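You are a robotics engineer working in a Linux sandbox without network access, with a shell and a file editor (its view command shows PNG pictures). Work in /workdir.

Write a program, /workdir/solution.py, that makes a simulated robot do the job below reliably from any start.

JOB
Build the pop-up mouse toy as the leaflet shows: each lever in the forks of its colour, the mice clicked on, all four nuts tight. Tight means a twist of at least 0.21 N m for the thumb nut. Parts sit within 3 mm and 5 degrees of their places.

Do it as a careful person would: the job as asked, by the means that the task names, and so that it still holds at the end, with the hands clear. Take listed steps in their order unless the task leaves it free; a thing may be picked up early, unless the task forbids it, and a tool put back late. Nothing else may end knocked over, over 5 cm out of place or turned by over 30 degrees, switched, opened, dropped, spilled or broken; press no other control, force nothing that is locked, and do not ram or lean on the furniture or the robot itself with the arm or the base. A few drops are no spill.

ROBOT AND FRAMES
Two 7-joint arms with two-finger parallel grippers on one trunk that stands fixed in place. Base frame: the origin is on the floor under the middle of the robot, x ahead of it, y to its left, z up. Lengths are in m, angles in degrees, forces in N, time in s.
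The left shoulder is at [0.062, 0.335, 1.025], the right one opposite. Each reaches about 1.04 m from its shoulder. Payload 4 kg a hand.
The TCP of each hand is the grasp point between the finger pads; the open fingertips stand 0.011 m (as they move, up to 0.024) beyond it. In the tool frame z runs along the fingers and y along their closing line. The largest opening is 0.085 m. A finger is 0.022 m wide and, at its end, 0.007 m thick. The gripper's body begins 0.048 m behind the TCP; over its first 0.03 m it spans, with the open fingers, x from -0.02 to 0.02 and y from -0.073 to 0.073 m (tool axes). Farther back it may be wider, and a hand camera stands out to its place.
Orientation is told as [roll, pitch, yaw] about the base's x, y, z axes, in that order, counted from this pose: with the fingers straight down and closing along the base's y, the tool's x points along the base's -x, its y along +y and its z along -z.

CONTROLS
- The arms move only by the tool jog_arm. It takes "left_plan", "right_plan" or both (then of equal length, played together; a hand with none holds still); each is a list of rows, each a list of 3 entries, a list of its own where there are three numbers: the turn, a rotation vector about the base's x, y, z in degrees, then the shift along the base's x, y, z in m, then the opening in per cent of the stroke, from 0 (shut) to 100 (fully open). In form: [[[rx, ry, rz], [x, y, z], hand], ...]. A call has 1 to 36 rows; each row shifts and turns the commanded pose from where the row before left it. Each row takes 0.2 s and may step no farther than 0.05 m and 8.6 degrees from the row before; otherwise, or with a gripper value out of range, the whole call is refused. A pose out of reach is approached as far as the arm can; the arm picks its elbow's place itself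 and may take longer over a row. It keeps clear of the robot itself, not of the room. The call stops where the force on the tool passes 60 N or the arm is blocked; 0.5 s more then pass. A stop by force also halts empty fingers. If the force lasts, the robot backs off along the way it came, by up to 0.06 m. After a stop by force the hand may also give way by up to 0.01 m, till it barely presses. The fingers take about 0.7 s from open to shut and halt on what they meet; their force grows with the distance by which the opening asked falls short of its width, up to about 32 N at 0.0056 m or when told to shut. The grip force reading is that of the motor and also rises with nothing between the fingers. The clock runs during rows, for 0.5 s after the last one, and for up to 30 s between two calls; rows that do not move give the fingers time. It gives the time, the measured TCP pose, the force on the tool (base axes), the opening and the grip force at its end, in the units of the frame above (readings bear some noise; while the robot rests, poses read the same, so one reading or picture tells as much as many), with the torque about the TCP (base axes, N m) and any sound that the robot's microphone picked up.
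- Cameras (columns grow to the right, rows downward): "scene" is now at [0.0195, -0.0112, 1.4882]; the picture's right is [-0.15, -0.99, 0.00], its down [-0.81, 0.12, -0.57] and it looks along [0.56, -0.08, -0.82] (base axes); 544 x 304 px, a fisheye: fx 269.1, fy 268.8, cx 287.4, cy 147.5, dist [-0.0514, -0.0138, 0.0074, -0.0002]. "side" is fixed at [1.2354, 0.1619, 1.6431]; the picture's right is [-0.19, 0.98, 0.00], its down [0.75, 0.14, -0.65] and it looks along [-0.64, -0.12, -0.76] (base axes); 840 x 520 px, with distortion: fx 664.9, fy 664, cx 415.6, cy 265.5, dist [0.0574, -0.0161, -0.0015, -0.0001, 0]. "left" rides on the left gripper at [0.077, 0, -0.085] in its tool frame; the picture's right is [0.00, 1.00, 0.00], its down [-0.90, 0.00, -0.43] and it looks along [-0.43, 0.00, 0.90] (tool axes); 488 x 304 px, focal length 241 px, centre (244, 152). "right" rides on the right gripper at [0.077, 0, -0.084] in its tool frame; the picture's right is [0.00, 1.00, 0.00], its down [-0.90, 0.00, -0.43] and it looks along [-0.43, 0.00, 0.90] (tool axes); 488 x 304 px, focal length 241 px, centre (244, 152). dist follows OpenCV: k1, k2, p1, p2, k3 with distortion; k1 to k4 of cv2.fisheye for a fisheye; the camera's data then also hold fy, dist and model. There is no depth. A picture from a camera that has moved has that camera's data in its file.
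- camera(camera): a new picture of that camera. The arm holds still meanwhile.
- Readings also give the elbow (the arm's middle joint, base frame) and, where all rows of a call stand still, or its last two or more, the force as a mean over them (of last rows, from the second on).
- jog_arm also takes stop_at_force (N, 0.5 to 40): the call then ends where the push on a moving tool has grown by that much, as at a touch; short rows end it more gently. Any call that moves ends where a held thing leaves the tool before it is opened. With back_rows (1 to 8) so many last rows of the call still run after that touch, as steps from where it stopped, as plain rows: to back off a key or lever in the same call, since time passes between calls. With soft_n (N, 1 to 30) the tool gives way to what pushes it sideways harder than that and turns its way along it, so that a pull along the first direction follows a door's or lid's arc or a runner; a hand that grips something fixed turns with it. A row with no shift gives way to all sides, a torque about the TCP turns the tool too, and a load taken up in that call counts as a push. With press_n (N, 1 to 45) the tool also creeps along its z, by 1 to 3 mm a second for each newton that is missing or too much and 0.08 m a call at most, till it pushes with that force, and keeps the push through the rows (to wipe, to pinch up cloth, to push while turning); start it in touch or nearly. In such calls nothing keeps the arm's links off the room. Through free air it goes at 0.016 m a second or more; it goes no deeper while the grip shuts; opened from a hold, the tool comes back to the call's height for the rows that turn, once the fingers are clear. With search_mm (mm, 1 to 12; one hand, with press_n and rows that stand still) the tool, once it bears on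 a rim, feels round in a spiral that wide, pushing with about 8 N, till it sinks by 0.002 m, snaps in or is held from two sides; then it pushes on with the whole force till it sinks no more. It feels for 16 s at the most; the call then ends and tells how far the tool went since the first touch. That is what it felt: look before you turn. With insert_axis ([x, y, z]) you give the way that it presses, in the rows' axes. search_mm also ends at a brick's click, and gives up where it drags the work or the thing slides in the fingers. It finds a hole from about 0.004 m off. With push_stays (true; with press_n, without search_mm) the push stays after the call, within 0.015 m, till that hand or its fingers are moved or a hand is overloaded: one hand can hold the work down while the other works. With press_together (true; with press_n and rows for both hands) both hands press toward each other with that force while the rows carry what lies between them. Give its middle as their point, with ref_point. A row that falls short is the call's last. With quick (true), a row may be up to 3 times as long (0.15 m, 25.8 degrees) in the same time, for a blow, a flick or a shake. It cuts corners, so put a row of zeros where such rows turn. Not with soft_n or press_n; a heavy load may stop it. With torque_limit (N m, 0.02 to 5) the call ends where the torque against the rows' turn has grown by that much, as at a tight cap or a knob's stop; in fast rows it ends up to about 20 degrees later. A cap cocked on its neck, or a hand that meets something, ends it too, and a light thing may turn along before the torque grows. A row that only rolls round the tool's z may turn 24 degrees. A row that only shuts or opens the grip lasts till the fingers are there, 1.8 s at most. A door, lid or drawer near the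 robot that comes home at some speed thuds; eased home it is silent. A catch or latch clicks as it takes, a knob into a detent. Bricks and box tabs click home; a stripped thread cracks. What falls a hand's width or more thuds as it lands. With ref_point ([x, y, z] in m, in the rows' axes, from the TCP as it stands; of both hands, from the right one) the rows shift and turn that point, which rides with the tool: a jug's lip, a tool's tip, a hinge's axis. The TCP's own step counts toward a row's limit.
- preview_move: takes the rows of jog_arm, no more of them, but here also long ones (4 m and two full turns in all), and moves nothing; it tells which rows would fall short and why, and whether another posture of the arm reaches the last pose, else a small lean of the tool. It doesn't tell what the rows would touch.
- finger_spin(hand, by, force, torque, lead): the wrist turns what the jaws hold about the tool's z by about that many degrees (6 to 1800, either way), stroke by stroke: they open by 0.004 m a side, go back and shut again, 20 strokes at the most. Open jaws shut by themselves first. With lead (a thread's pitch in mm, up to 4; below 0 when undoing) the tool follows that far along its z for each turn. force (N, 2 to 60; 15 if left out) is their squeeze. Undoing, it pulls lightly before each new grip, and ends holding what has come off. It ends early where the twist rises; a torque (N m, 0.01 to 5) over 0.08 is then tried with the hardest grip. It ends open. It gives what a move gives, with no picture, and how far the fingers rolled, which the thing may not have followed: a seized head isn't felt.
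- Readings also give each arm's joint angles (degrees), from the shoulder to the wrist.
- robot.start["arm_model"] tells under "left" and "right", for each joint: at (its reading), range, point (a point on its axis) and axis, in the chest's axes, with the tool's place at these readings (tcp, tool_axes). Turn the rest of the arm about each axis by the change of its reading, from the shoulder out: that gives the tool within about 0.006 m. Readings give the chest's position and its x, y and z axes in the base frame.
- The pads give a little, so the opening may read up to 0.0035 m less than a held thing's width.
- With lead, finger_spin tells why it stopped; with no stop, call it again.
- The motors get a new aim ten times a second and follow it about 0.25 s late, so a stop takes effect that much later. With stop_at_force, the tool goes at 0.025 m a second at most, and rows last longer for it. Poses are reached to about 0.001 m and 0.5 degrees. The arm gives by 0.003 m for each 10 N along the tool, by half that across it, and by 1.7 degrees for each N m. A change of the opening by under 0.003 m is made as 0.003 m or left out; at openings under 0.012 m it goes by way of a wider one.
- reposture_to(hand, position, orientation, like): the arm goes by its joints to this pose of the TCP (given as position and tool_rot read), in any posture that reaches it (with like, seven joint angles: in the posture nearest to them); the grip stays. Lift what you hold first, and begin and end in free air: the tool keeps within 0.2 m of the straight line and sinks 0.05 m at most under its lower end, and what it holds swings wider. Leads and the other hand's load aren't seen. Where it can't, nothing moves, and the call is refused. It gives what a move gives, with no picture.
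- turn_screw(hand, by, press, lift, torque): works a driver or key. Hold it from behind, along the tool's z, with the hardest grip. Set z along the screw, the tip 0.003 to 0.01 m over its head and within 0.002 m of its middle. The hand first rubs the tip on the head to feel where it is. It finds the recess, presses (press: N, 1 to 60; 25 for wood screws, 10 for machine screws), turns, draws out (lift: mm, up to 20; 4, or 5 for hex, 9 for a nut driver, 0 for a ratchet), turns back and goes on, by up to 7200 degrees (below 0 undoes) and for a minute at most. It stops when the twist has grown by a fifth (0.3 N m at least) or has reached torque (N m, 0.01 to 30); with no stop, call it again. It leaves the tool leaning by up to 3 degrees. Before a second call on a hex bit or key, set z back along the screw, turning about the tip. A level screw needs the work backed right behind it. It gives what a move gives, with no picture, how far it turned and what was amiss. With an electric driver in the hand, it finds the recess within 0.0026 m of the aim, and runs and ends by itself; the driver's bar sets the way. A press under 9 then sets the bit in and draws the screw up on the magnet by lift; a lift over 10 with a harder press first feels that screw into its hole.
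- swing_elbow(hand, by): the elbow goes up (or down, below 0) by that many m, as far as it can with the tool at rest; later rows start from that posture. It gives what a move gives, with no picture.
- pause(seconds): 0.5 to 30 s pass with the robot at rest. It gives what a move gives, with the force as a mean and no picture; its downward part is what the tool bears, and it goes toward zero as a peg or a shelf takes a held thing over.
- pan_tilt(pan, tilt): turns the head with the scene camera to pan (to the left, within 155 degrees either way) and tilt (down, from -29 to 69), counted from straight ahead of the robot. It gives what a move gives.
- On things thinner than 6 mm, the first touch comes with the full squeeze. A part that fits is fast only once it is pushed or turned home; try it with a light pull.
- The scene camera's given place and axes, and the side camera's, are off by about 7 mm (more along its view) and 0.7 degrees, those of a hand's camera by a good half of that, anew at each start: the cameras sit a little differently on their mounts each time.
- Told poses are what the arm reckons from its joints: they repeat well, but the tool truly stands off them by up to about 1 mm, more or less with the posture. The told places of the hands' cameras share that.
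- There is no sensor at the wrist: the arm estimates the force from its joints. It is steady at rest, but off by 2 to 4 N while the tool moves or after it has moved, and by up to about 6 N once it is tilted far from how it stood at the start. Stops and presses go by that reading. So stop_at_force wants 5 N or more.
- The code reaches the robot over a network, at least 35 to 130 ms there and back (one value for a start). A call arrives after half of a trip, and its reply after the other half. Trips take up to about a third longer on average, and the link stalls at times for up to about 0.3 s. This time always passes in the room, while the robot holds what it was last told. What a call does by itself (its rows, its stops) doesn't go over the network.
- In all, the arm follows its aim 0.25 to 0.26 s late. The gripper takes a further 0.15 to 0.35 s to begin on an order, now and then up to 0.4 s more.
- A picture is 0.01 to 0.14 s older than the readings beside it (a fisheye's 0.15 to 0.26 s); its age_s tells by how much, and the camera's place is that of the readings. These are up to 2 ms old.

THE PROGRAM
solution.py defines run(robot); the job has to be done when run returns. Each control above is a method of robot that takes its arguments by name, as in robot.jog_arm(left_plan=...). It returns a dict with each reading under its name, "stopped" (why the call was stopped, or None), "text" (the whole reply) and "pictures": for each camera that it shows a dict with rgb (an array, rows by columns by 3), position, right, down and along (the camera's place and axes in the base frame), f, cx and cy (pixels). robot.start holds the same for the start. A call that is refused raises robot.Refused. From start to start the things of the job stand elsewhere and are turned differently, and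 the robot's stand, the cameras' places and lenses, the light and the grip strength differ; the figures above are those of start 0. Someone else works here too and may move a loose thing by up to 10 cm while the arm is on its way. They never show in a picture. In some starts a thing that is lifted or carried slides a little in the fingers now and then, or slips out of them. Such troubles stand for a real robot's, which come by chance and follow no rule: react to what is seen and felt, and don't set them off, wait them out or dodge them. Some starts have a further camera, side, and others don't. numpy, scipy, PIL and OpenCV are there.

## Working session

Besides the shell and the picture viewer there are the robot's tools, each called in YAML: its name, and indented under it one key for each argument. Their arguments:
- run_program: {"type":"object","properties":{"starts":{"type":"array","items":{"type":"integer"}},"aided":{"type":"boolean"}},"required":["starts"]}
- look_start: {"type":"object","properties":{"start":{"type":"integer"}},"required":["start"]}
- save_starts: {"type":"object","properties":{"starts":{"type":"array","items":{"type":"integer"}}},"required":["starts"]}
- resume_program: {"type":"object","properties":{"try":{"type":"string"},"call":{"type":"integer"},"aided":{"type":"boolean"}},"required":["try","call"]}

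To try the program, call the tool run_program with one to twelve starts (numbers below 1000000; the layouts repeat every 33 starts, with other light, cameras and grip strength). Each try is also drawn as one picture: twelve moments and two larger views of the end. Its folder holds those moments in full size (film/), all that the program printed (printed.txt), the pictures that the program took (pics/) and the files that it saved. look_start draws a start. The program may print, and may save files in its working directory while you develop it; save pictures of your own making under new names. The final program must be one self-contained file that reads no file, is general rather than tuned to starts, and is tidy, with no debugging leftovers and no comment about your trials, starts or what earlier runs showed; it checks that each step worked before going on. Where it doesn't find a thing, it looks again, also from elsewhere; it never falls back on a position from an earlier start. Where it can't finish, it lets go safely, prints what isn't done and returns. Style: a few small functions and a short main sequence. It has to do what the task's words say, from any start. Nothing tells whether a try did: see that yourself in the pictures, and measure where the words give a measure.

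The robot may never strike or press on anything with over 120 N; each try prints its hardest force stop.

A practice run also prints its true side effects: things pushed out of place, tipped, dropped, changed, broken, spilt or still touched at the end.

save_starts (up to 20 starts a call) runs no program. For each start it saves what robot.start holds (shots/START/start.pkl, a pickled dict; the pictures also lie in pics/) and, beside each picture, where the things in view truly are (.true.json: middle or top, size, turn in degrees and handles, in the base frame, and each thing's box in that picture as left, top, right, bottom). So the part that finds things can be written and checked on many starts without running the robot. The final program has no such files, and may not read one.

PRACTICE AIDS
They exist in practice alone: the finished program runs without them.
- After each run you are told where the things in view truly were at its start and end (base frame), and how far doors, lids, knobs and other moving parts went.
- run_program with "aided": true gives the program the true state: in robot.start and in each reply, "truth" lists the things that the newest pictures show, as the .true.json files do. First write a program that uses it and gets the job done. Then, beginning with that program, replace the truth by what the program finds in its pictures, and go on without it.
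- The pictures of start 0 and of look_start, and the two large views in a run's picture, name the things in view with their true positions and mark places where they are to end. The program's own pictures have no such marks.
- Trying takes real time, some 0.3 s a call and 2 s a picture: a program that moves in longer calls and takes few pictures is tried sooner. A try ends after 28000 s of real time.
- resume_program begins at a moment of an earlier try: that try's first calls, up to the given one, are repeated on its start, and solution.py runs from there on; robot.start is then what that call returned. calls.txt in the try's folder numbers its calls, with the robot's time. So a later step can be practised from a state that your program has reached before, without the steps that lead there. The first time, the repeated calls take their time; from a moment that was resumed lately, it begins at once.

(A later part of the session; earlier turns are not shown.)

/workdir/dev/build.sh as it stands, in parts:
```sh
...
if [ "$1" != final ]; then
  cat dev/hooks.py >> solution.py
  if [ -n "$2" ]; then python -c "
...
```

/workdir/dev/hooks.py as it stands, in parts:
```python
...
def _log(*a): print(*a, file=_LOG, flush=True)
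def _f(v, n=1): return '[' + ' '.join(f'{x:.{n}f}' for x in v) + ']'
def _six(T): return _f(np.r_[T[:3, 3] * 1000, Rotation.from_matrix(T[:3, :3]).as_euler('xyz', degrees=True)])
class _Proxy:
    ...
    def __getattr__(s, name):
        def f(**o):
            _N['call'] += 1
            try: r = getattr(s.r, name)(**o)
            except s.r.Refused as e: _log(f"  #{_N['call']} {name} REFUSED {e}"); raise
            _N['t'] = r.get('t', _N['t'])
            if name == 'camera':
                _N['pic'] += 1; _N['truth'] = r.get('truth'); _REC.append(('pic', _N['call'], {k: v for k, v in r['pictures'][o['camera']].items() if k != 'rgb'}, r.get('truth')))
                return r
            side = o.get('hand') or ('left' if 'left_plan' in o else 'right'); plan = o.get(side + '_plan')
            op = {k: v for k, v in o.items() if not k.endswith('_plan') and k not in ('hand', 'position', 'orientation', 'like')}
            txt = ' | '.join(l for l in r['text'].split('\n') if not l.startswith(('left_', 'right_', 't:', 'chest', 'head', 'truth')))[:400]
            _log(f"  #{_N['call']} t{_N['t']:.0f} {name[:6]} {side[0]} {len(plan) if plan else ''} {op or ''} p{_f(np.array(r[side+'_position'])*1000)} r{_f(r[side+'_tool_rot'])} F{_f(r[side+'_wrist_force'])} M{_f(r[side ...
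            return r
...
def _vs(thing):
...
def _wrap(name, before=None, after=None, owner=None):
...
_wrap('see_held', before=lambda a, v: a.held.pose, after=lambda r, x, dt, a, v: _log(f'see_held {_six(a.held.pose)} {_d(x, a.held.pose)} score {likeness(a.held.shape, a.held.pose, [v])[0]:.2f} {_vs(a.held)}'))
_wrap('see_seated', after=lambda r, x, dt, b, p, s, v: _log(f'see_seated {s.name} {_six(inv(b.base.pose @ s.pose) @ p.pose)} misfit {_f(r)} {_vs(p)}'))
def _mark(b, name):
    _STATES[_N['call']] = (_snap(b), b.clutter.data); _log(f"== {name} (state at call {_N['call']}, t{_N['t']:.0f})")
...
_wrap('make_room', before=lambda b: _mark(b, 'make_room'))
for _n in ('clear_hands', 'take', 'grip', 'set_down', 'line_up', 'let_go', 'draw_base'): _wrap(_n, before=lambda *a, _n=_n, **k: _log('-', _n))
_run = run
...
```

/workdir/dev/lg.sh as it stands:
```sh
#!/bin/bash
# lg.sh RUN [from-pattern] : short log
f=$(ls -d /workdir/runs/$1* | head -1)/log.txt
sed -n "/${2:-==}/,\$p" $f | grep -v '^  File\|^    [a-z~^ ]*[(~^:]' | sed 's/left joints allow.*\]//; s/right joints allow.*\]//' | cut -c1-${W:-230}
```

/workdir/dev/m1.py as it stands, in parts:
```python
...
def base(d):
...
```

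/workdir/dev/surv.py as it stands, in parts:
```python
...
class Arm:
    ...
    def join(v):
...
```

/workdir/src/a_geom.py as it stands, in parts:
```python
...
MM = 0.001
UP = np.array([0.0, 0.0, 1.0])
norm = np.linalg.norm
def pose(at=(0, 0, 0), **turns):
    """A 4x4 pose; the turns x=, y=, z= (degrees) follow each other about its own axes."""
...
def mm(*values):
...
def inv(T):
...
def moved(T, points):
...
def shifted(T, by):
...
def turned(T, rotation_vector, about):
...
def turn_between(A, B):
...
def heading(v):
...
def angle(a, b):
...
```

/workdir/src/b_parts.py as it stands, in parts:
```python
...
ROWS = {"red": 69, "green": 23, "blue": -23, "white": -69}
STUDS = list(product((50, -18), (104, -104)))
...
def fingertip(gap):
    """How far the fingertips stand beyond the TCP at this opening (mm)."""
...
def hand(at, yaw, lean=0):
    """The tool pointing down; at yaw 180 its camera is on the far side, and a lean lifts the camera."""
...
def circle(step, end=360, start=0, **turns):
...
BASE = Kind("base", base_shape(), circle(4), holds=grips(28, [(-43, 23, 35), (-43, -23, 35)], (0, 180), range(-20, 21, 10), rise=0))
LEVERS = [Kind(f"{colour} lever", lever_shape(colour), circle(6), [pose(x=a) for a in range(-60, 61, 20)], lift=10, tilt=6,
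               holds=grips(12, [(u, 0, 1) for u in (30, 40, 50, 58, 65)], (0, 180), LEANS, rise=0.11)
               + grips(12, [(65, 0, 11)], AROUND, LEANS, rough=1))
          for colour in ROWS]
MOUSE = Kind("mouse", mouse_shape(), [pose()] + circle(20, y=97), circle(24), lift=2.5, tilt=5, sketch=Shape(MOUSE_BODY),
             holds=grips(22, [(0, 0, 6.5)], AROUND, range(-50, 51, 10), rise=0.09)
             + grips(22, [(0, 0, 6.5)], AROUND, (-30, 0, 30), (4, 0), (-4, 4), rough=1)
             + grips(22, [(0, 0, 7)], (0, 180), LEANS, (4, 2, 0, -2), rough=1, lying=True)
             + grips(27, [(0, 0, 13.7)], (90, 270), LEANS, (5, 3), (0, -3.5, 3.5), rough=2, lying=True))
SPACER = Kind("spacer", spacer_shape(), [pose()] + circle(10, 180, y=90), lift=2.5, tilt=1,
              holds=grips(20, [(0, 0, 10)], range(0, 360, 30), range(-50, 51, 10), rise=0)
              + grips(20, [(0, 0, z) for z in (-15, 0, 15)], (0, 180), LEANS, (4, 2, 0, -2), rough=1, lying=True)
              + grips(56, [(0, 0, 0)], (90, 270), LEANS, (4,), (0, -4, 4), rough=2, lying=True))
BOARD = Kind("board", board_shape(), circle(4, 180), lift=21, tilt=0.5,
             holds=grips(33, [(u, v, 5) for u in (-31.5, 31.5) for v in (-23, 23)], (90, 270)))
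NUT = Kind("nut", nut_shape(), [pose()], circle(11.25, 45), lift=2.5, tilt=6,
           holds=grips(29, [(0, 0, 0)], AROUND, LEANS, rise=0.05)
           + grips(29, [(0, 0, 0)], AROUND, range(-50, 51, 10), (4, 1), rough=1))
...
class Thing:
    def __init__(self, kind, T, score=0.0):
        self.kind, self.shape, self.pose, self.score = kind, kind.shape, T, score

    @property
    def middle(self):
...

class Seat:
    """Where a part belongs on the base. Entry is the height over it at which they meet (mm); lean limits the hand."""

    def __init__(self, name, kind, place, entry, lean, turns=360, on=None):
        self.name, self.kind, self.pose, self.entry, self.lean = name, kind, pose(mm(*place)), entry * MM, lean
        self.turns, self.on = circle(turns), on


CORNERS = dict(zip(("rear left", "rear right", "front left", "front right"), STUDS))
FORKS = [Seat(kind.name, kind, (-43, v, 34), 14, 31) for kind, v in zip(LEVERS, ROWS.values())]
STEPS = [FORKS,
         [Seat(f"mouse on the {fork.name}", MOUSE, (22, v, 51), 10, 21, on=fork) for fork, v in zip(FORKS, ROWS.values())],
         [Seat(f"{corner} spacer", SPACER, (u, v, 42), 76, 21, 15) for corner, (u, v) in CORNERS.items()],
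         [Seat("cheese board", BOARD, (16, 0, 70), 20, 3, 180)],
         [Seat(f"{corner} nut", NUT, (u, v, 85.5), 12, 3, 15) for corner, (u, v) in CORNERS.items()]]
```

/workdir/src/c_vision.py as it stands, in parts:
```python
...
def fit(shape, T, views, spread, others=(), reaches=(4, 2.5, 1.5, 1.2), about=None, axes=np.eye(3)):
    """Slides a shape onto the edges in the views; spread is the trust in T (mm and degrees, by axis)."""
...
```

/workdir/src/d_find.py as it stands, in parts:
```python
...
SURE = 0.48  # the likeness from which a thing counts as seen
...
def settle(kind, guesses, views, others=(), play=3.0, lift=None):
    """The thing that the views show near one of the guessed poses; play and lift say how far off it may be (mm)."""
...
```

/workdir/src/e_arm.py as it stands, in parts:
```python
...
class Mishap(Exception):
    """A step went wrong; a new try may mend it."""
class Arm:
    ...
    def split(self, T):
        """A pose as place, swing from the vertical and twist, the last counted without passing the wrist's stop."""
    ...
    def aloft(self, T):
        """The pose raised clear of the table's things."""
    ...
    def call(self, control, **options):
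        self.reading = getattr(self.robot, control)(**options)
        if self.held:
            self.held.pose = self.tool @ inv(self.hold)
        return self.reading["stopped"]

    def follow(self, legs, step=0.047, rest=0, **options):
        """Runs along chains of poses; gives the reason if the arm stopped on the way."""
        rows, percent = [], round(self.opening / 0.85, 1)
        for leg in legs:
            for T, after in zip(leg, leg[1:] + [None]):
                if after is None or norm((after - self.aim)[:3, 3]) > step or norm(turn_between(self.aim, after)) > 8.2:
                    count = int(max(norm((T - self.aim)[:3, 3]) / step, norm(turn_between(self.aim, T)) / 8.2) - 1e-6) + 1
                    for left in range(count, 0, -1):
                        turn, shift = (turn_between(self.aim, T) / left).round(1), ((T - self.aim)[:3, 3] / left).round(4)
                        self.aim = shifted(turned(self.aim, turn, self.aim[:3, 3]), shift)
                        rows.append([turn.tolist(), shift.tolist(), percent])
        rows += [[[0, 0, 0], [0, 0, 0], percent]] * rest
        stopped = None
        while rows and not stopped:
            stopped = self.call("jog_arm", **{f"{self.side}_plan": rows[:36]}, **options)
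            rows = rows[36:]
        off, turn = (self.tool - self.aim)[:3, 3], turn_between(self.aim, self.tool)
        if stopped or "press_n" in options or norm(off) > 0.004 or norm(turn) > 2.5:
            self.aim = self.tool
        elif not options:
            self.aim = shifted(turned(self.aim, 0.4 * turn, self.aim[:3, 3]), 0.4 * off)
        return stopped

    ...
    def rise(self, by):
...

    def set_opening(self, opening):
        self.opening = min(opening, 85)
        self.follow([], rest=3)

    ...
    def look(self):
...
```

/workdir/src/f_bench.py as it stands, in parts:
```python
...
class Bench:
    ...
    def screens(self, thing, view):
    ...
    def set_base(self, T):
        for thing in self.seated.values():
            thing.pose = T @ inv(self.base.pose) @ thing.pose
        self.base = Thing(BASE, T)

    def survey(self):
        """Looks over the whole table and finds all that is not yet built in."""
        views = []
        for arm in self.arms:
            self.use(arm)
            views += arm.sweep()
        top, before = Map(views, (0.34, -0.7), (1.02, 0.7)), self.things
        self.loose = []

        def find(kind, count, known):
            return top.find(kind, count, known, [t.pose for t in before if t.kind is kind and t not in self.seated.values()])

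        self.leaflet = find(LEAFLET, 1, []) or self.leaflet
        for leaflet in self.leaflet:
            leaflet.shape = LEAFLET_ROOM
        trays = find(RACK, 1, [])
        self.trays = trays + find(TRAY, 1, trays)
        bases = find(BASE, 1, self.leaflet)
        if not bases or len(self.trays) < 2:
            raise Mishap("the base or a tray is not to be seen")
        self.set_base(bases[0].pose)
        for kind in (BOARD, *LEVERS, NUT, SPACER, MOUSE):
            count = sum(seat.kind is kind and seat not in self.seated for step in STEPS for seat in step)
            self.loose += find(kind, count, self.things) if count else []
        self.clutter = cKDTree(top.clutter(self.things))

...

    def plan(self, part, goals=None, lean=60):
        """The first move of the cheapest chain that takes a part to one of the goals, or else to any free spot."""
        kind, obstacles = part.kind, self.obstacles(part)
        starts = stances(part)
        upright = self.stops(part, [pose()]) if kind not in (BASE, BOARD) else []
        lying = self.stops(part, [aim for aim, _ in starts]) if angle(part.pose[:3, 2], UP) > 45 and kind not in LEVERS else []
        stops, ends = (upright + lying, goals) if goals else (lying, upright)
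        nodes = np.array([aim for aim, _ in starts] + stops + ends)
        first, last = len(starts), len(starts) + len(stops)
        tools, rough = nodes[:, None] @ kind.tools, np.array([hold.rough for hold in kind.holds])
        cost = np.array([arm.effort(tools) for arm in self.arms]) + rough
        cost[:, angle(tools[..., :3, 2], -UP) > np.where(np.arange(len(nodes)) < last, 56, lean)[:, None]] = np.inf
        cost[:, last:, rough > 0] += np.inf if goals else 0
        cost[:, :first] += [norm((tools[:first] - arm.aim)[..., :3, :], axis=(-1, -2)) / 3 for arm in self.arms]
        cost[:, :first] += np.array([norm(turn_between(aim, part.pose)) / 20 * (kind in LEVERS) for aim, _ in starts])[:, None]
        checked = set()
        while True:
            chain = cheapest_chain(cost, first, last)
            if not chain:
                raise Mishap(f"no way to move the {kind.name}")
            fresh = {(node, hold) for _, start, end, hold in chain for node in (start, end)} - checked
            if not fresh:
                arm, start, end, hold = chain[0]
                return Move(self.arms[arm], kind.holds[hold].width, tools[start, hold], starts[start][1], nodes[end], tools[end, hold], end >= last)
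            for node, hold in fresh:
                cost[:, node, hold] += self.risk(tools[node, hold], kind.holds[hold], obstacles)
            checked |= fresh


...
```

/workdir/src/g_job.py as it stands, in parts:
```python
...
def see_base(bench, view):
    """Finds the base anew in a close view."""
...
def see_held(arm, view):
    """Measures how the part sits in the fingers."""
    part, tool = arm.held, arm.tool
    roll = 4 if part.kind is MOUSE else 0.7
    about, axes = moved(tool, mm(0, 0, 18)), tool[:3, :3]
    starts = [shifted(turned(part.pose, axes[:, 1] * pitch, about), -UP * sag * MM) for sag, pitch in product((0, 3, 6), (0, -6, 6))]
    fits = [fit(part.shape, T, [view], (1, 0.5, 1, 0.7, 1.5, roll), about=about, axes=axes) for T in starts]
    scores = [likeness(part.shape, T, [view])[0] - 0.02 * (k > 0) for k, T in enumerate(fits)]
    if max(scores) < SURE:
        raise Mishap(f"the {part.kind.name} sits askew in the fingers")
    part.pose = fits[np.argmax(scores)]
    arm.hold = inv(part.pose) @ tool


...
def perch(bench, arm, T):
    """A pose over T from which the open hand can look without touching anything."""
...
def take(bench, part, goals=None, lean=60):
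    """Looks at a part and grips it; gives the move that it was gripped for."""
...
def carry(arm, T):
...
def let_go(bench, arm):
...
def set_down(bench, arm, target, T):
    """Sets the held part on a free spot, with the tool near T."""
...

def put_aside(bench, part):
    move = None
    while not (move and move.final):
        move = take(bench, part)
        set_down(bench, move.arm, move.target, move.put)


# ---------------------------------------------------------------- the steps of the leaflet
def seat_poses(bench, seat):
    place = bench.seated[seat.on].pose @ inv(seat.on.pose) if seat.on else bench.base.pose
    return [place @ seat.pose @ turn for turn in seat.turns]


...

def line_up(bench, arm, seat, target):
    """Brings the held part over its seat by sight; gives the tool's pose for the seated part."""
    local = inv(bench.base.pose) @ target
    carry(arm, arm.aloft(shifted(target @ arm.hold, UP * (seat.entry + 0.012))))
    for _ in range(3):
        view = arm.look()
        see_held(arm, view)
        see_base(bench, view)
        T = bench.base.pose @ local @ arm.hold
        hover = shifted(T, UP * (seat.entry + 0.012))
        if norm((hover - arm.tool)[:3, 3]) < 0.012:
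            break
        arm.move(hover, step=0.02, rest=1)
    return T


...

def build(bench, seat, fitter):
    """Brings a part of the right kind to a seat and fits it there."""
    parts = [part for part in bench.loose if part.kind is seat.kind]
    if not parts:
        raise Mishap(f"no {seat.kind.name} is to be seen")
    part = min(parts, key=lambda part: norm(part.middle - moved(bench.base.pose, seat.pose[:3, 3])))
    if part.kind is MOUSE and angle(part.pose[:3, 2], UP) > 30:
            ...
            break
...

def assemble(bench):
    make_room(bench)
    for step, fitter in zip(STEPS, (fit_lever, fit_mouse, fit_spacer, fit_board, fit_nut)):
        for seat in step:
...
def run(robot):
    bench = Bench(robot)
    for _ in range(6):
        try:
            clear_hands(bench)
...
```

```bash
cd /workdir; export OMP_NUM_THREADS=1 OPENBLAS_NUM_THREADS=1; python - <<'E'
p='src/g_job.py'; s=open(p).read()
a=s.index("def line_up("); b=s.index("def assemble(")
new='''def see_mounted(bench, part, seat, view):
    """Measures how a part lies in the play of its seat."""
    local = inv(bench.base.pose) @ part.pose
    guess = bench.base.pose @ pose(np.r_[local[:2, 3], seat.pose[2, 3]], z=heading(local[:3, 0]))
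    return fit(part.shape, guess, [view], (1, 1, 0.02, 0.02, 0.02, 2), bench.screens(part, view), (2, 1.5, 1.2), axes=guess[:3, :3])


def line_up(bench, arm, seat, target):
    """Brings the held part over its seat by sight; gives the tool's pose for the seated part."""
    carry(arm, arm.aloft(shifted(target @ arm.hold, UP * (seat.entry + 0.012))))
    for _ in range(3):
        view = arm.look()
        see_held(arm, view)
        see_base(bench, view)
        if seat.on:
            bench.seated[seat.on].pose = see_mounted(bench, bench.seated[seat.on], seat.on, view)
        T = nearest(seat_poses(bench, seat), target) @ arm.hold
        hover = shifted(T, UP * (seat.entry + 0.012))
        if norm((hover - arm.tool)[:3, 3]) < 0.012:
            break
        arm.move(hover, step=0.02, rest=1)
    return T


def lower(arm, seat, T):
    """Lowers the held part into its seat; where it catches at the mouth, feels round for the way in."""
    for offset in FEELERS:
        arm.move(shifted(T, offset + UP * (seat.entry + 0.004)), step=0.01, rest=1)
        arm.move(shifted(T, offset + UP * max(seat.entry - 0.02, -MM)), step=0.0015, stop_at_force=6)
        if arm.over(T) < seat.bite:
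            return
    raise Mishap(f"the {seat.name} does not go in")


def slide_home(bench, arm, seat, T):
    for force in (7, 9, 12, 15):
        if arm.over(T) > 1.5 * MM:
            arm.push(arm.over(T) + 0.5 * MM, force)
    let_go(bench, arm)


def click_home(bench, arm, seat, T):
    """Pushes a mouse on, harder each time, until it clicks; what the grip cannot push, the shut fingertips do."""
    part, forces = arm.held, [14, 18, 22, 26]
    arm.move(shifted(T, (arm.tool - T)[:3, 3]))
    while forces and not part.fast:
        arm.push(arm.over(T) + forces[0] * GIVE, forces.pop(0))
    nose = moved(T @ inv(arm.hold), mm(0, 0, 27.5))
    let_go(bench, arm)
    if not part.fast:
        T = shifted(T, nose - moved(T, mm(0, 0, fingertip(0))))
        arm.set_opening(0)
        arm.held, arm.hold = part, inv(part.pose) @ T
        arm.move(shifted(T, UP * 0.012), step=0.01, rest=1)
        for force in (25, 32, 40):
            if not part.fast:
                arm.push(arm.over(T) + force * GIVE, force)
        arm.held = None
        arm.rise(0.02)


def screw_home(bench, arm, seat, T):
    part = arm.held
    for _ in range(5):
        stopped = arm.call("finger_spin", hand=arm.side, by=1800, lead=1.25, torque=TORQUE)
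        arm.aim = arm.tool
        if stopped or arm.over(T) < -2 * MM:
            break
    part.fast = "torque" in (stopped or "")
    let_go(bench, arm)


def misfit(bench, part, seat):
    """How far a part is from its seat: across and up (m), and turned (degrees)."""
    off = inv(nearest(seat_poses(bench, seat), part.pose)) @ part.pose
    return norm(off[:2, 3]), off[2, 3], angle(off[:3, 2], UP) if seat.kind in (SPACER, NUT) else norm(turn_between(np.eye(4), off))


def inspect(bench, arm, part, seat):
    """Looks at a part that was just fitted; tells whether it sits as it should."""
    arm.opening = 85
    arm.move(perch(bench, arm, shifted(arm.aim, -UP * 0.035)), rest=3)
    view = arm.look()
    see_base(bench, view)
    part.pose = nearest(seat_poses(bench, seat), part.pose)
    guesses = [shifted(part.pose, UP * k * seat.entry) for k in (0, 0.5, 1)]
    seen = settle(part.kind, guesses, [view], bench.screens(part, view), play=1.5, lift=1.5)
    part.pose = seen.pose
    if seen.score < SURE:
        raise Mishap(f"the {seat.name} is not to be seen in its place")
    across, up, turn = misfit(bench, part, seat)
    if max(across, up) > 3 * MM or turn > 4 or part.kind in (MOUSE, NUT) and not part.fast:
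        return False
    part.pose = see_mounted(bench, part, seat, view)
    return True


def fetch(bench, part, goals, lean):
    """Takes a part with a hold that suits one of the goals, changing the hold on the table if need be."""
    for _ in range(5):
        move = take(bench, part, goals, lean)
        if move.final:
            return move
        set_down(bench, move.arm, move.target, move.put)
    raise Mishap(f"the {part.kind.name} does not come right")


def build(bench, seat, finish):
    """Brings a part of the right kind to a seat and fits it there."""
    parts = [part for part in bench.loose if part.kind is seat.kind]
    if not parts:
        raise Mishap(f"no {seat.kind.name} is to be seen")
    part = min(parts, key=lambda part: norm(part.middle - moved(bench.base.pose, seat.pose[:3, 3])))
    if part.kind is MOUSE and angle(part.pose[:3, 2], UP) > 30:
        fetch_and_park(bench, part)
    for _ in range(3):
        goals, (across, up, _) = seat_poses(bench, seat), misfit(bench, part, seat)
        threaded = part.kind in (MOUSE, SPACER, NUT) and across < 4 * MM and up < seat.entry
        move = fetch(bench, part, [nearest(goals, part.pose)] if threaded else goals, seat.lean)
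        arm, T = move.arm, move.put
        if not threaded:
            T = line_up(bench, arm, seat, move.target)
            lower(arm, seat, T)
        finish(bench, arm, seat, T)
        if inspect(bench, arm, part, seat):
            bench.loose.remove(part)
            bench.seated[seat] = part
            return
    raise Mishap(f"the {seat.name} does not sit right")


'''
s=s[:a]+new+s[b:]
s=s.replace("(fit_lever, fit_mouse, fit_spacer, fit_board, fit_nut)","(slide_home, click_home, slide_home, slide_home, screw_home)").replace("for step, fitter in","for step, finish in").replace("build(bench, seat, fitter)","build(bench, seat, finish)")
a=s.index("def put_aside("); b=s.index("# ---------------------------------------------------------------- the steps")
fetch=s[s.index("def fetch("):s.index("def build(")]
s=s.replace(fetch,"")
a=s.index("def put_aside("); b=s.index("# ---------------------------------------------------------------- the steps")
s=s[:a]+fetch.replace("goals, lean):\n    \"\"\"","goals=None, lean=60):\n    \"\"\"")+'''def put_aside(bench, part):
    move = fetch(bench, part)
    set_down(bench, move.arm, move.target, move.put)


'''+s[b:]
s=s.replace("fetch_and_park","put_aside")
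s=s.replace('''def seat_poses(''','''TORQUE = 0.3  # N m, for the nuts
GIVE = 0.3 * MM  # how far the arm gives for each newton
FEELERS = [moved(turn, mm(r, 0, 0)) for r, step in ((0, 360), (1.5, 60), (2.9, 30)) for turn in circle(step)]


def nearest(poses, T):
    return min(poses, key=lambda P: norm(P - T))


def seat_poses(''')
s=s.replace("if max(scores) < SURE:","if max(scores) < 0.8 * SURE:").replace("for _ in range(6):\n        try","for _ in range(10):\n        try")
open(p,'w').write(s)

p='src/e_arm.py'; s=open(p).read()
s=s.replace('''            self.held.pose = self.tool @ inv(self.hold)
''','''            self.held.pose = self.tool @ inv(self.hold)
            self.held.fast |= "heard: snap" in self.reading["text"]
''')
s=s.replace('''        if stopped or "press_n" in options or norm(off)''','''        if stopped or norm(off)''')
s=s.replace('''    def set_opening(''','''    def over(self, T):
        return (self.tool - T)[2, 3]

    def push(self, depth, force):
        """Goes straight down by so much, or until it takes this force."""
        return self.move(shifted(self.tool, -UP * depth), step=np.clip(depth / 15, 0.001, 0.003), stop_at_force=force)

    def set_opening(''')
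open(p,'w').write(s)

p='src/b_parts.py'; s=open(p).read()
s=s.replace('''        self.kind, self.shape, self.pose, self.score = kind, kind.shape, T, score
''','''        self.kind, self.shape, self.pose, self.score = kind, kind.shape, T, score
        self.fast = False  # clicked on or screwed tight
''')
a=s.index("class Seat:")
s=s[:a]+'''class Seat:
    """Where a part belongs on the base. It meets the seat at the height entry and is in below bite (mm); lean limits the hand."""

    def __init__(self, name, kind, place, entry, bite, lean, turns=360, on=None):
        self.name, self.kind, self.pose, self.entry, self.bite = name, kind, pose(mm(*place)), entry * MM, bite * MM
        self.lean, self.turns, self.on = lean, circle(turns), on


CORNERS = dict(zip(("rear left", "rear right", "front left", "front right"), STUDS))
FORKS = [Seat(kind.name, kind, (-43, v, 34), 14, 8, 31) for kind, v in zip(LEVERS, ROWS.values())]
STEPS = [FORKS,
         [Seat(f"mouse on the {fork.name}", MOUSE, (22, v, 51), 10, 9, 21, on=fork) for fork, v in zip(FORKS, ROWS.values())],
         [Seat(f"{corner} spacer", SPACER, (u, v, 42), 76, 72, 21, 15) for corner, (u, v) in CORNERS.items()],
         [Seat("cheese board", BOARD, (16, 0, 70), 20, 14, 3, 180)],
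         [Seat(f"{corner} nut", NUT, (u, v, 85.5), 13, 10.7, 3, 15) for corner, (u, v) in CORNERS.items()]]
'''
open(p,'w').write(s)

p='src/f_bench.py'; s=open(p).read()
s=s.replace("bases = find(BASE, 1, self.leaflet)","bases = find(BASE, 1, [*self.leaflet, *self.seated.values()])")
open(p,'w').write(s)

p='dev/hooks.py'; s=open(p).read()
a=s.index("_wrap('see_seated'"); b=s.index("def _mark")
s=s[:a]+'''_wrap('misfit', after=lambda r, x, dt, b, p, s: r[0] < .02 and _log(f'misfit {s.name} {_six(inv(b.base.pose @ s.pose) @ p.pose)} across {r[0]*1000:.1f} up {r[1]*1000:.1f} turn {r[2]:.1f} fast {p.fast} {_vs(p)}'))
_wrap('inspect', after=lambda r, x, dt, b, a, p, s: _log(f'inspect {s.name} {r}'))
_wrap('see_mounted', after=lambda r, x, dt, b, p, s, v: _log(f'see_mounted {s.name} {_six(inv(b.base.pose @ s.pose) @ r)} {_vs(Thing(p.kind, r))}'))
_wrap('over', after=lambda r, x, dt, a, T: _N.get('over') != _N['call'] and (_N.__setitem__('over', _N['call']), _log(f'over {a.held and a.held.kind.name} {_f((a.tool - T)[:3, 3] * 1000)}')), owner=Arm)
'''+s[b:]
s=s.replace("""txt = ' | '.join(l for l in r['text'].split('\\n') if not l.startswith(('left_', 'right_', 't:', 'chest', 'head', 'truth')))[:400]""","""txt = ' | '.join(l for l in r['text'].split('\\n') if l.strip() and not l.startswith(('left_', 'right_', 't:', 'chest', 'head', 'truth', 'stopped in', 'left joints', 'right joints')))[:400]""")
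s=s.replace("""{('STOP ' + str(r['stopped'])) if r['stopped'] else ''} {txt if op or r['stopped'] or 'ound' in txt else ''}""","""{('STOP ' + str(r['stopped']).replace(': the force on the tool changed by as much as was asked', ' touch').replace('stopped in ', '').split('; the commanded')[0]) if r['stopped'] else ''} {txt}""")
s=s.replace("'let_go', 'draw_base')","'let_go', 'draw_base', 'lower', 'slide_home', 'click_home', 'screw_home')")
open(p,'w').write(s)
E
sed -n '/^def click_home/,/^def screw_home/p' src/g_job.py >/dev/null; cat dev/q8.py; cd dev; python q8.py 100 101 104 107 110 119 2>&1 | tail -20
```

```text
# offline: plans for surveyed worlds
from lib import *
KINDS={k.name:k for k in [BASE,*LEVERS,MOUSE,SPACER,BOARD,NUT,RACK,TRAY,LEAFLET]}
class R: start=pickle.load(open('/workdir/shots/0/start.pkl','rb'))
def world(s):
    b=Bench(R); th,cl=pickle.load(open(f'/workdir/dev/world{s}.pkl','rb')); th=[Thing(KINDS[n],T,sc) for n,T,sc in th]
    b.leaflet=[t for t in th if t.kind is LEAFLET]
    for l in b.leaflet: l.shape=LEAFLET_ROOM
    b.trays=[t for t in th if t.kind in(RACK,TRAY)]; b.base=[t for t in th if t.kind is BASE][0]; b.loose=[t for t in th if t.kind not in(RACK,TRAY,BASE,LEAFLET)]; b.clutter=cKDTree(cl)
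    for a in b.arms: a.aim=a.home
    return b
def desc(T): return f"({T[0,3]:.2f},{T[1,3]:.2f} l{angle(T[:3,2],-UP):.0f})"
import lib
def why(b,p):
    kind=p.kind; ob=b.obstacles(p); st=stances(p); tools=np.array([a for a,_ in st])[:,None]@kind.tools; out=[]
    for arm in b.arms:
        e=arm.effort(tools); ok=np.argwhere(np.isfinite(e)&(angle(tools[...,:3,2],-UP)<56))
        cl=np.array([b.clearance(tools[i,j],kind.holds[j].width+6,ob) for i,j in ok])
        o=f"{arm.side} reach {len(ok)} clear {(cl>.0015).sum()} max {cl.max(initial=-1)*1000:.1f}"
        if len(ok):
            i,j=ok[cl.argmax()]; T=tools[i,j]; so=hand_solid(kind.holds[j].width+6); c=moved(T,so.corners)
            o+=f" hold{j} floor {(c[:,2]-b.floor(c)).min()*1000:.1f} "+str([(t.kind.name,round(d*1000,1)) for t in b.things if t is not p for d in [so.distance(moved(inv(T),t.cloud)).min()] if d<.004])
        out.append(o)
    return f"{kind.name} {six(p.pose).round(0)} tilt {tilt(p.pose):.0f} head {heading(p.pose[:3,2]):.0f} {out} stops {len(b.stops(p,[pose()]))} base {six(b.base.pose).round(0)}"
def fake_take(bench,part,goals=None,lean=60):
    t0=time.time()
    try: m=bench.plan(part,goals,lean)
    except Mishap:
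        OUT.append('\n   '+why(bench,part)); raise
    ob=bench.obstacles(part)
    OUT.append(f"{part.kind.name[:3]}{m.arm.side[0].upper()}{"*"*int(any(h.rough and np.allclose(a@h.pose,m.pick,atol=1e-5) for h in part.kind.holds for a,_ in stances(part)))}{desc(m.pick)}c{bench.clearance(m.pick,m.width+6,ob)*1000:.0f}>{'' if m.final and goals else desc(m.put)}l{angle(m.put[:3,2],-UP):.0f}c{bench.clearance(m.put,m.width+6,ob)*1000:.0f}"+(f"[{time.time()-t0:.0f}s]" if time.time()-t0>3 else ''))
    m.arm.held,m.arm.hold=part,inv(m.held)@m.pick; return m
def fake_down(bench,arm,target,T):
    p=arm.held; real=T@inv(arm.hold); p.pose=target if tilt(target)<30 else p.kind.resting(real,np.r_[moved(real,p.shape.middle)[:2],bench.floor(real[:3,3])]); arm.held=None
def fake_draw(bench):
    bench.plan(bench.base,[shifted(bench.base.pose,bench.slide)]); bench.set_base(shifted(bench.base.pose,bench.slide)); OUT.append(f'DRAW{bench.slide[0]:.3f}->{bench.base.pose[0,3]:.3f}'); bench.slide=np.zeros(3)
lib.take,lib.set_down,lib.draw_base=fake_take,fake_down,fake_draw
if __name__=='__main__':
  for s in map(int,sys.argv[1:]):
    b=world(s); OUT=[]; t0=time.time()
    try:
        make_room(b)
        for step in STEPS:
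            for seat in step:
                part=min([p for p in b.loose if p.kind is seat.kind],key=lambda part: norm(part.middle - moved(b.base.pose, seat.pose[:3, 3])))
                for _ in range(4):
                    m=fake_take(b,part,seat_poses(b,seat),seat.lean)
                    if m.final: break
                    fake_down(b,m.arm,m.target,m.put)
                part.pose=m.target if seat.kind is not BOARD else shifted(m.target,-UP*.008); m.arm.held=None; b.loose.remove(part); b.seated[seat]=part
    except Mishap as e: OUT.append('FAIL '+str(e))
    print(s,len(OUT),f'{time.time()-t0:.0f}s',' '.join(OUT) if os.environ.get('V') else ' '.join(OUT[-2:]),flush=True)
100 26 25s nutL*(0.65,0.44 l0)c6>l0c14 nutR*(0.65,-0.29 l6)c5>l0c14
101 23 19s nutL*(0.39,-0.27 l2)c5>l0c14 nutR*(0.54,-0.31 l3)c3>l0c14
104 23 16s nutL*(0.48,-0.08 l0)c6>l0c14 nutR*(0.47,-0.14 l1)c6>l0c14
107 26 22s nutL*(0.62,0.34 l0)c6>l1c14 nutR*(0.57,-0.34 l14)c4>l1c14
110 24 21s nutR*(0.54,-0.50 l21)c2>l0c14 nutR*(0.53,-0.55 l2)c5>l0c14
119 25 25s nutR(0.50,-0.42 l11)c4>(0.69,-0.36 l10)l10c5 nutR*(0.68,-0.36 l0)c6>l0c14
```

```bash
cd /workdir; python - <<'E'
p='src/f_bench.py'; s=open(p).read()
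s=s.replace('''        for thing in self.seated.values():
            thing.pose = T @''','''        for thing in [*self.seated.values(), *(t for t in self.loose if t.fast)]:
            thing.pose = T @''')
s=s.replace("        self.loose = []\n\n        def find","        self.loose = [t for t in self.loose if t.fast]\n\n        def find")
s=s.replace("for t in before if t.kind is kind and t not in self.seated.values()]","for t in before if t.kind is kind and t not in known]")
s=s.replace("count = sum(seat.kind is kind and seat not in self.seated for step in STEPS for seat in step)","count = sum(seat.kind is kind for step in STEPS for seat in step) - sum(t.kind is kind for t in self.things)")
open(p,'w').write(s)
E
cat > /tmp/x.py <<'E'
def resume(bench):
    arm=bench.arms[0]; seat=STEPS[1][0]; part=arm.held
    view=arm.look(); see_held(arm,view); see_base(bench,view)
    bench.seated[seat.on].pose = see_mounted(bench, bench.seated[seat.on], seat.on, view)
    tgt=nearest(seat_poses(bench,seat),arm.held.pose)
    T=turned(tgt,[0,0,9],tgt[:3,3])@arm.hold; _log('T',_six(T))
    lower(arm,seat,T)
    nose = moved(T @ inv(arm.hold), mm(0, 0, 27.5))
    let_go(bench, arm)
    inspect(bench,arm,part,seat)
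    T = shifted(T, nose - moved(T, mm(0, 0, fingertip(0))))
    arm.set_opening(0)
    arm.held, arm.hold = part, inv(part.pose) @ T
    arm.move(shifted(T, UP * 0.012), step=0.01, rest=1)
    for force in (6,25, 32, 40):
        if not part.fast:
            arm.push(arm.over(T) + force * GIVE, force)
    arm.over(T)
    arm.held = None
    arm.rise(0.02)
    inspect(bench,arm,part,seat)
    build(bench,seat,click_home)
    _log([t for t in _N['truth'] if 'mouse' in t['name'] or 'base' in t['name'] or 'red' in t['name']])
E
dev/build.sh runs/011_start101 140 /tmp/x.py
```

```text
1503 solution.py
```

resume_program:
  try: "011_start101"
  call: 140
  aided: true

```text
start 101: the program ran to its end; ended at 346 s after 26 calls; force stops 0; side effects: none; picture: runs/015_start101/film.png
truly, at the start (base frame, m): toy base middle [0.57, 0.102, 0.795], turned -93.0 degrees; red paddle lever middle [0.604, 0.383, 0.78], turned -90.0 degrees; green paddle lever middle [0.531, 0.522, 0.777], turned 76.0 degrees; blue paddle lever middle [0.604, 0.319, 0.78], turned -90.0 degrees; white paddle lever middle [0.604, 0.447, 0.78], turned -90.0 degrees; wooden spacer middle [0.474, -0.288, 0.783], turned 46.0 degrees; wooden spacer middle [0.54, -0.163, 0.783], turned -90.0 degrees; wooden spacer middle [0.54, -0.227, 0.783], turned -90.0 degrees; wooden spacer middle [0.551, -0.123, 0.783], turned 66.0 degrees; cheese board middle [0.635, -0.195, 0.775], turned -90.0 degrees; mouse head middle [0.63, 0.615, 0.76], turned 92.0 degrees; mouse head middle [0.47, 0.447, 0.768], turned -90.0 degrees; mouse head middle [0.418, 0.17, 0.76], turned -142.0 degrees; mouse head middle [0.386, 0.487, 0.761], turned 21.0 degrees; thumb nut middle [0.741, -0.069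, 0.757], turned -65.0 degrees; thumb nut middle [0.429, -0.208, 0.763], turned 52.0 degrees
truly, at the end (base frame, m): toy base middle [0.57, 0.102, 0.795], turned -93.0 degrees; red paddle lever middle [0.54, 0.173, 0.795], turned -94.0 degrees; green paddle lever middle [0.537, 0.126, 0.795], turned -93.0 degrees; blue paddle lever middle [0.534, 0.08, 0.795], turned -93.0 degrees; white paddle lever middle [0.532, 0.035, 0.795], turned -93.0 degrees; wooden spacer middle [0.474, -0.288, 0.783], turned 46.0 degrees; wooden spacer middle [0.54, -0.163, 0.783], turned -90.0 degrees; wooden spacer middle [0.54, -0.227, 0.783], turned -90.0 degrees; wooden spacer middle [0.551, -0.123, 0.783], turned 66.0 degrees; cheese board middle [0.635, -0.195, 0.775], turned -90.0 degrees; mouse head middle [0.63, 0.615, 0.76], turned 92.0 degrees; mouse head middle [0.47, 0.447, 0.768], turned -90.0 degrees; mouse head middle [0.596, 0.169, 0.815], turned -93.0 degrees; mouse head middle [0.386, 0.487, 0.761], turned 21.0 degrees; thumb nut middle [0.741, -0.069, 0.757], turned -65.0 degrees; thumb nut middle [0.429, -0.208, 0.763], turned 52.0 degrees
```

```bash
cd /workdir; W=250 dev/lg.sh 015 "see_" | sed 's/ q\[[^]]*\]//'
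```

```text
see_held [596.0 169.3 820.8 -0.5 -0.1 -2.6] d[-0.4 0.1 0.2][-0.2 -0.2 -0.0] score 0.50 err[-0.0 0.4 -0.5] yaw0.4 tilt 0.5/0
    settle base 0.80 0.3s
see_base [570.2 101.8 748.5 -0.1 0.0 -2.8] d[0.2 0.6 -0.9][0.2 -0.3 -0.0] err[0.3 -0.1 -1.5] yaw0.2 tilt 0.1/0
see_mounted red lever [0.1 -0.2 0.0 0.0 0.0 0.1] err[-0.2 0.3 -1.6] yaw0.3 tilt 0.1/0
T [596.1 169.7 827.3 -179.6 -0.2 21.3]
- lower
  #143 t308 jog_ar l 3  p[595.7 169.5 842.1] r[-0.5 0.4 -158.8] F[-1.7 0.4 -1.1] M[0.18 -0.21 -0.04] g21.3  
  #144 t311 jog_ar l 12 {'stop_at_force': 6} p[596.0 169.8 832.2] r[-0.5 0.3 -158.8] F[-1.3 -0.7 -0.7] M[0.32 -0.05 0.03] g21.3 STOP row 11 (left hand) touch 
over mouse [-0.1 0.1 4.9]
- let_go
  #145 t313 jog_ar l 3  p[596.1 169.7 832.2] r[-0.5 0.3 -158.8] F[-1.2 -0.8 -0.9] M[0.31 -0.06 0.04] g35.1  
  #146 t314 jog_ar l 4  p[596.3 169.6 868.0] r[-0.5 0.4 -158.8] F[0.7 0.3 -2.0] M[-0.04 0.12 -0.21] g35.1  
  #147 t316 jog_ar l 4  p[595.9 169.5 883.0] r[-0.5 0.3 -158.8] F[0.0 1.9 -1.0] M[-0.19 -0.03 -0.17] g85.3  
    settle base 0.65 0.3s
see_base [570.4 101.6 748.8 -0.1 0.1 -2.9] d[0.2 -0.2 0.3][0.0 0.0 -0.0] err[0.5 -0.3 -1.2] yaw0.1 tilt 0.1/0
    settle mouse 0.63 0.4s
misfit mouse on the red lever [-0.2 -0.1 4.5 1.2 -1.1 8.0] across 0.3 up 4.5 turn 8.1 fast False err[-0.5 0.1 -1.2] yaw0.2 tilt 1.5/0
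inspect mouse on the red lever False
  #149 t318 jog_ar l 3  p[595.9 169.6 883.0] r[-0.5 0.3 -158.8] F[0.1 2.0 -1.0] M[-0.20 -0.02 -0.19] g0.0  
  #150 t320 jog_ar l 4  p[595.5 169.7 862.8] r[-0.5 0.3 -158.8] F[-0.5 2.5 -0.6] M[-0.11 0.01 -0.03] g0.0  
over mouse [-0.2 0.1 11.9]
  #151 t323 jog_ar l 14 {'stop_at_force': 6} p[596.3 169.2 854.8] r[-0.5 0.3 -158.8] F[-0.4 0.8 1.6] M[0.07 0.00 0.10] g0.0 STOP row 14 (left hand) touch 
over mouse [0.6 -0.4 3.9]
  #152 t326 jog_ar l 12 {'stop_at_force': 25} p[597.1 168.5 850.2] r[-0.3 0.7 -158.8] F[-0.4 1.0 11.0] M[0.00 0.16 0.11] g0.0  heard: snap
over mouse [1.4 -1.1 -0.7]
  #153 t327 jog_ar l 3  p[595.9 169.5 863.8] r[-0.5 0.4 -158.8] F[1.1 -0.5 -0.3] M[0.07 0.16 -0.25] g0.0  
  #154 t329 jog_ar l 4  p[595.5 170.1 878.2] r[-0.5 0.4 -158.8] F[-1.5 0.7 -0.6] M[-0.03 -0.14 -0.20] g85.3  
    settle base 0.63 0.4s
see_base [570.5 101.7 748.7 -0.1 0.0 -2.8] d[0.1 0.1 -0.2][0.0 -0.0 0.0] err[0.5 -0.2 -1.3] yaw0.2 tilt 0.1/0
    settle mouse 0.63 0.5s
misfit mouse on the red lever [-0.1 -0.3 0.1 0.9 -0.4 7.9] across 0.4 up 0.1 turn 7.9 fast True err[-0.3 0.0 -1.8] yaw0.1 tilt 0.9/1
inspect mouse on the red lever False
== mouse on the red lever (state at call 155, t329)
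misfit mouse on the red lever [-0.1 -0.3 0.1 0.9 -0.4 7.9] across 0.4 up 0.1 turn 7.9 fast True err[-0.3 0.0 -1.8] yaw0.1 tilt 0.9/1
- take
plan 0.5s mouse left w22 pick [595.7 168.8 826.1 -179.3 -0.5 20.1] lean 1 put [596.0 169.6 826.0 179.9 0.1 12.3] lean 0 final True
  #156 t331 jog_ar l 4  p[595.5 168.5 876.1] r[-0.4 0.4 -159.8] F[-1.9 0.4 0.3] M[0.13 -0.13 -0.09] g85.3  
    settle mouse 0.65 0.7s
see_part mouse [595.8 169.3 799.7 0.6 -0.3 5.6] d[-0.0 0.1 0.1][-0.2 -0.0 0.5] err[-0.3 0.2 -1.7] yaw0.6 tilt 0.7/1
plan 0.6s mouse left w22 pick [595.6 169.0 826.2 -179.5 -0.5 20.6] lean 1 put [596.0 169.6 826.0 179.9 0.1 12.3] lean 0 final True
- grip
  #158 t335 jog_ar l 4  p[595.5 168.7 876.0] r[-0.5 0.4 -159.3] F[0.2 1.9 -0.6] M[-0.05 0.09 -0.11] g35.9  
  #159 t336 jog_ar l 2  p[595.5 168.8 850.5] r[-0.5 0.3 -159.3] F[-0.6 -0.6 -0.8] M[0.15 -0.03 0.04] g35.9  
  #160 t338 jog_ar l 8 {'stop_at_force': 7} p[595.4 169.0 825.9] r[-0.5 0.4 -159.3] F[1.0 0.4 0.5] M[0.11 0.19 0.09] g35.9  
  #161 t340 jog_ar l 3  p[595.4 169.0 826.0] r[-0.5 0.4 -159.3] F[1.0 0.4 0.7] M[0.10 0.19 0.08] g21.3  
- click_home
  #162 t341 jog_ar l 2  p[595.2 168.5 826.1] r[0.1 -0.1 -167.7] F[0.7 0.0 -1.4] M[0.00 0.36 -0.04] g21.3  
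- let_go
  #163 t342 jog_ar l 3  p[595.4 168.8 826.1] r[0.1 -0.1 -167.7] F[0.4 0.0 -1.0] M[0.01 0.18 -0.09] g35.9  
  #164 t344 jog_ar l 4  p[595.4 169.6 861.1] r[0.1 0.0 -167.7] F[0.9 0.7 -1.9] M[-0.06 0.26 -0.26] g35.9  
  #165 t346 jog_ar l 4  p[595.2 169.2 875.8] r[0.2 0.1 -167.8] F[-1.4 2.0 0.3] M[-0.11 -0.12 -0.20] g85.3  
    settle base 0.68 0.6s
see_base [570.5 101.6 748.7 -0.1 0.0 -2.8] d[-0.0 -0.1 0.0][-0.0 -0.0 0.0] err[0.5 -0.3 -1.3] yaw0.2 tilt 0.1/0
    settle mouse 0.64 0.8s
misfit mouse on the red lever [0.0 -0.5 0.9 0.9 -0.3 -1.8] across 0.4 up 0.9 turn 2.1 fast True err[-0.2 -0.1 -0.8] yaw-1.6 tilt 0.9/1
see_mounted mouse on the red lever [-0.5 -0.8 0.0 0.0 -0.0 -1.5] err[-0.7 -0.2 -1.8] yaw-1.3 tilt 0.1/1
inspect mouse on the red lever True
[{'name': 'toy base', 'centre': [0.57, 0.102, 0.795], 'size': [0.24, 0.138, 0.09], 'yaw': -93.0, 'tilt': 0, 'foot_top_z': [0.75, 0.84]}, {'name': 'red paddle lever', 'centre': [0.54, 0.173, 0.795], 'size': [0.034, 0.142, 0.032], 'yaw': -94.0, 'tilt':
END t346 calls 166 pics 5 cpu 8
```

```bash
cd /workdir; dev/build.sh
```

```text
1480 solution.py
```

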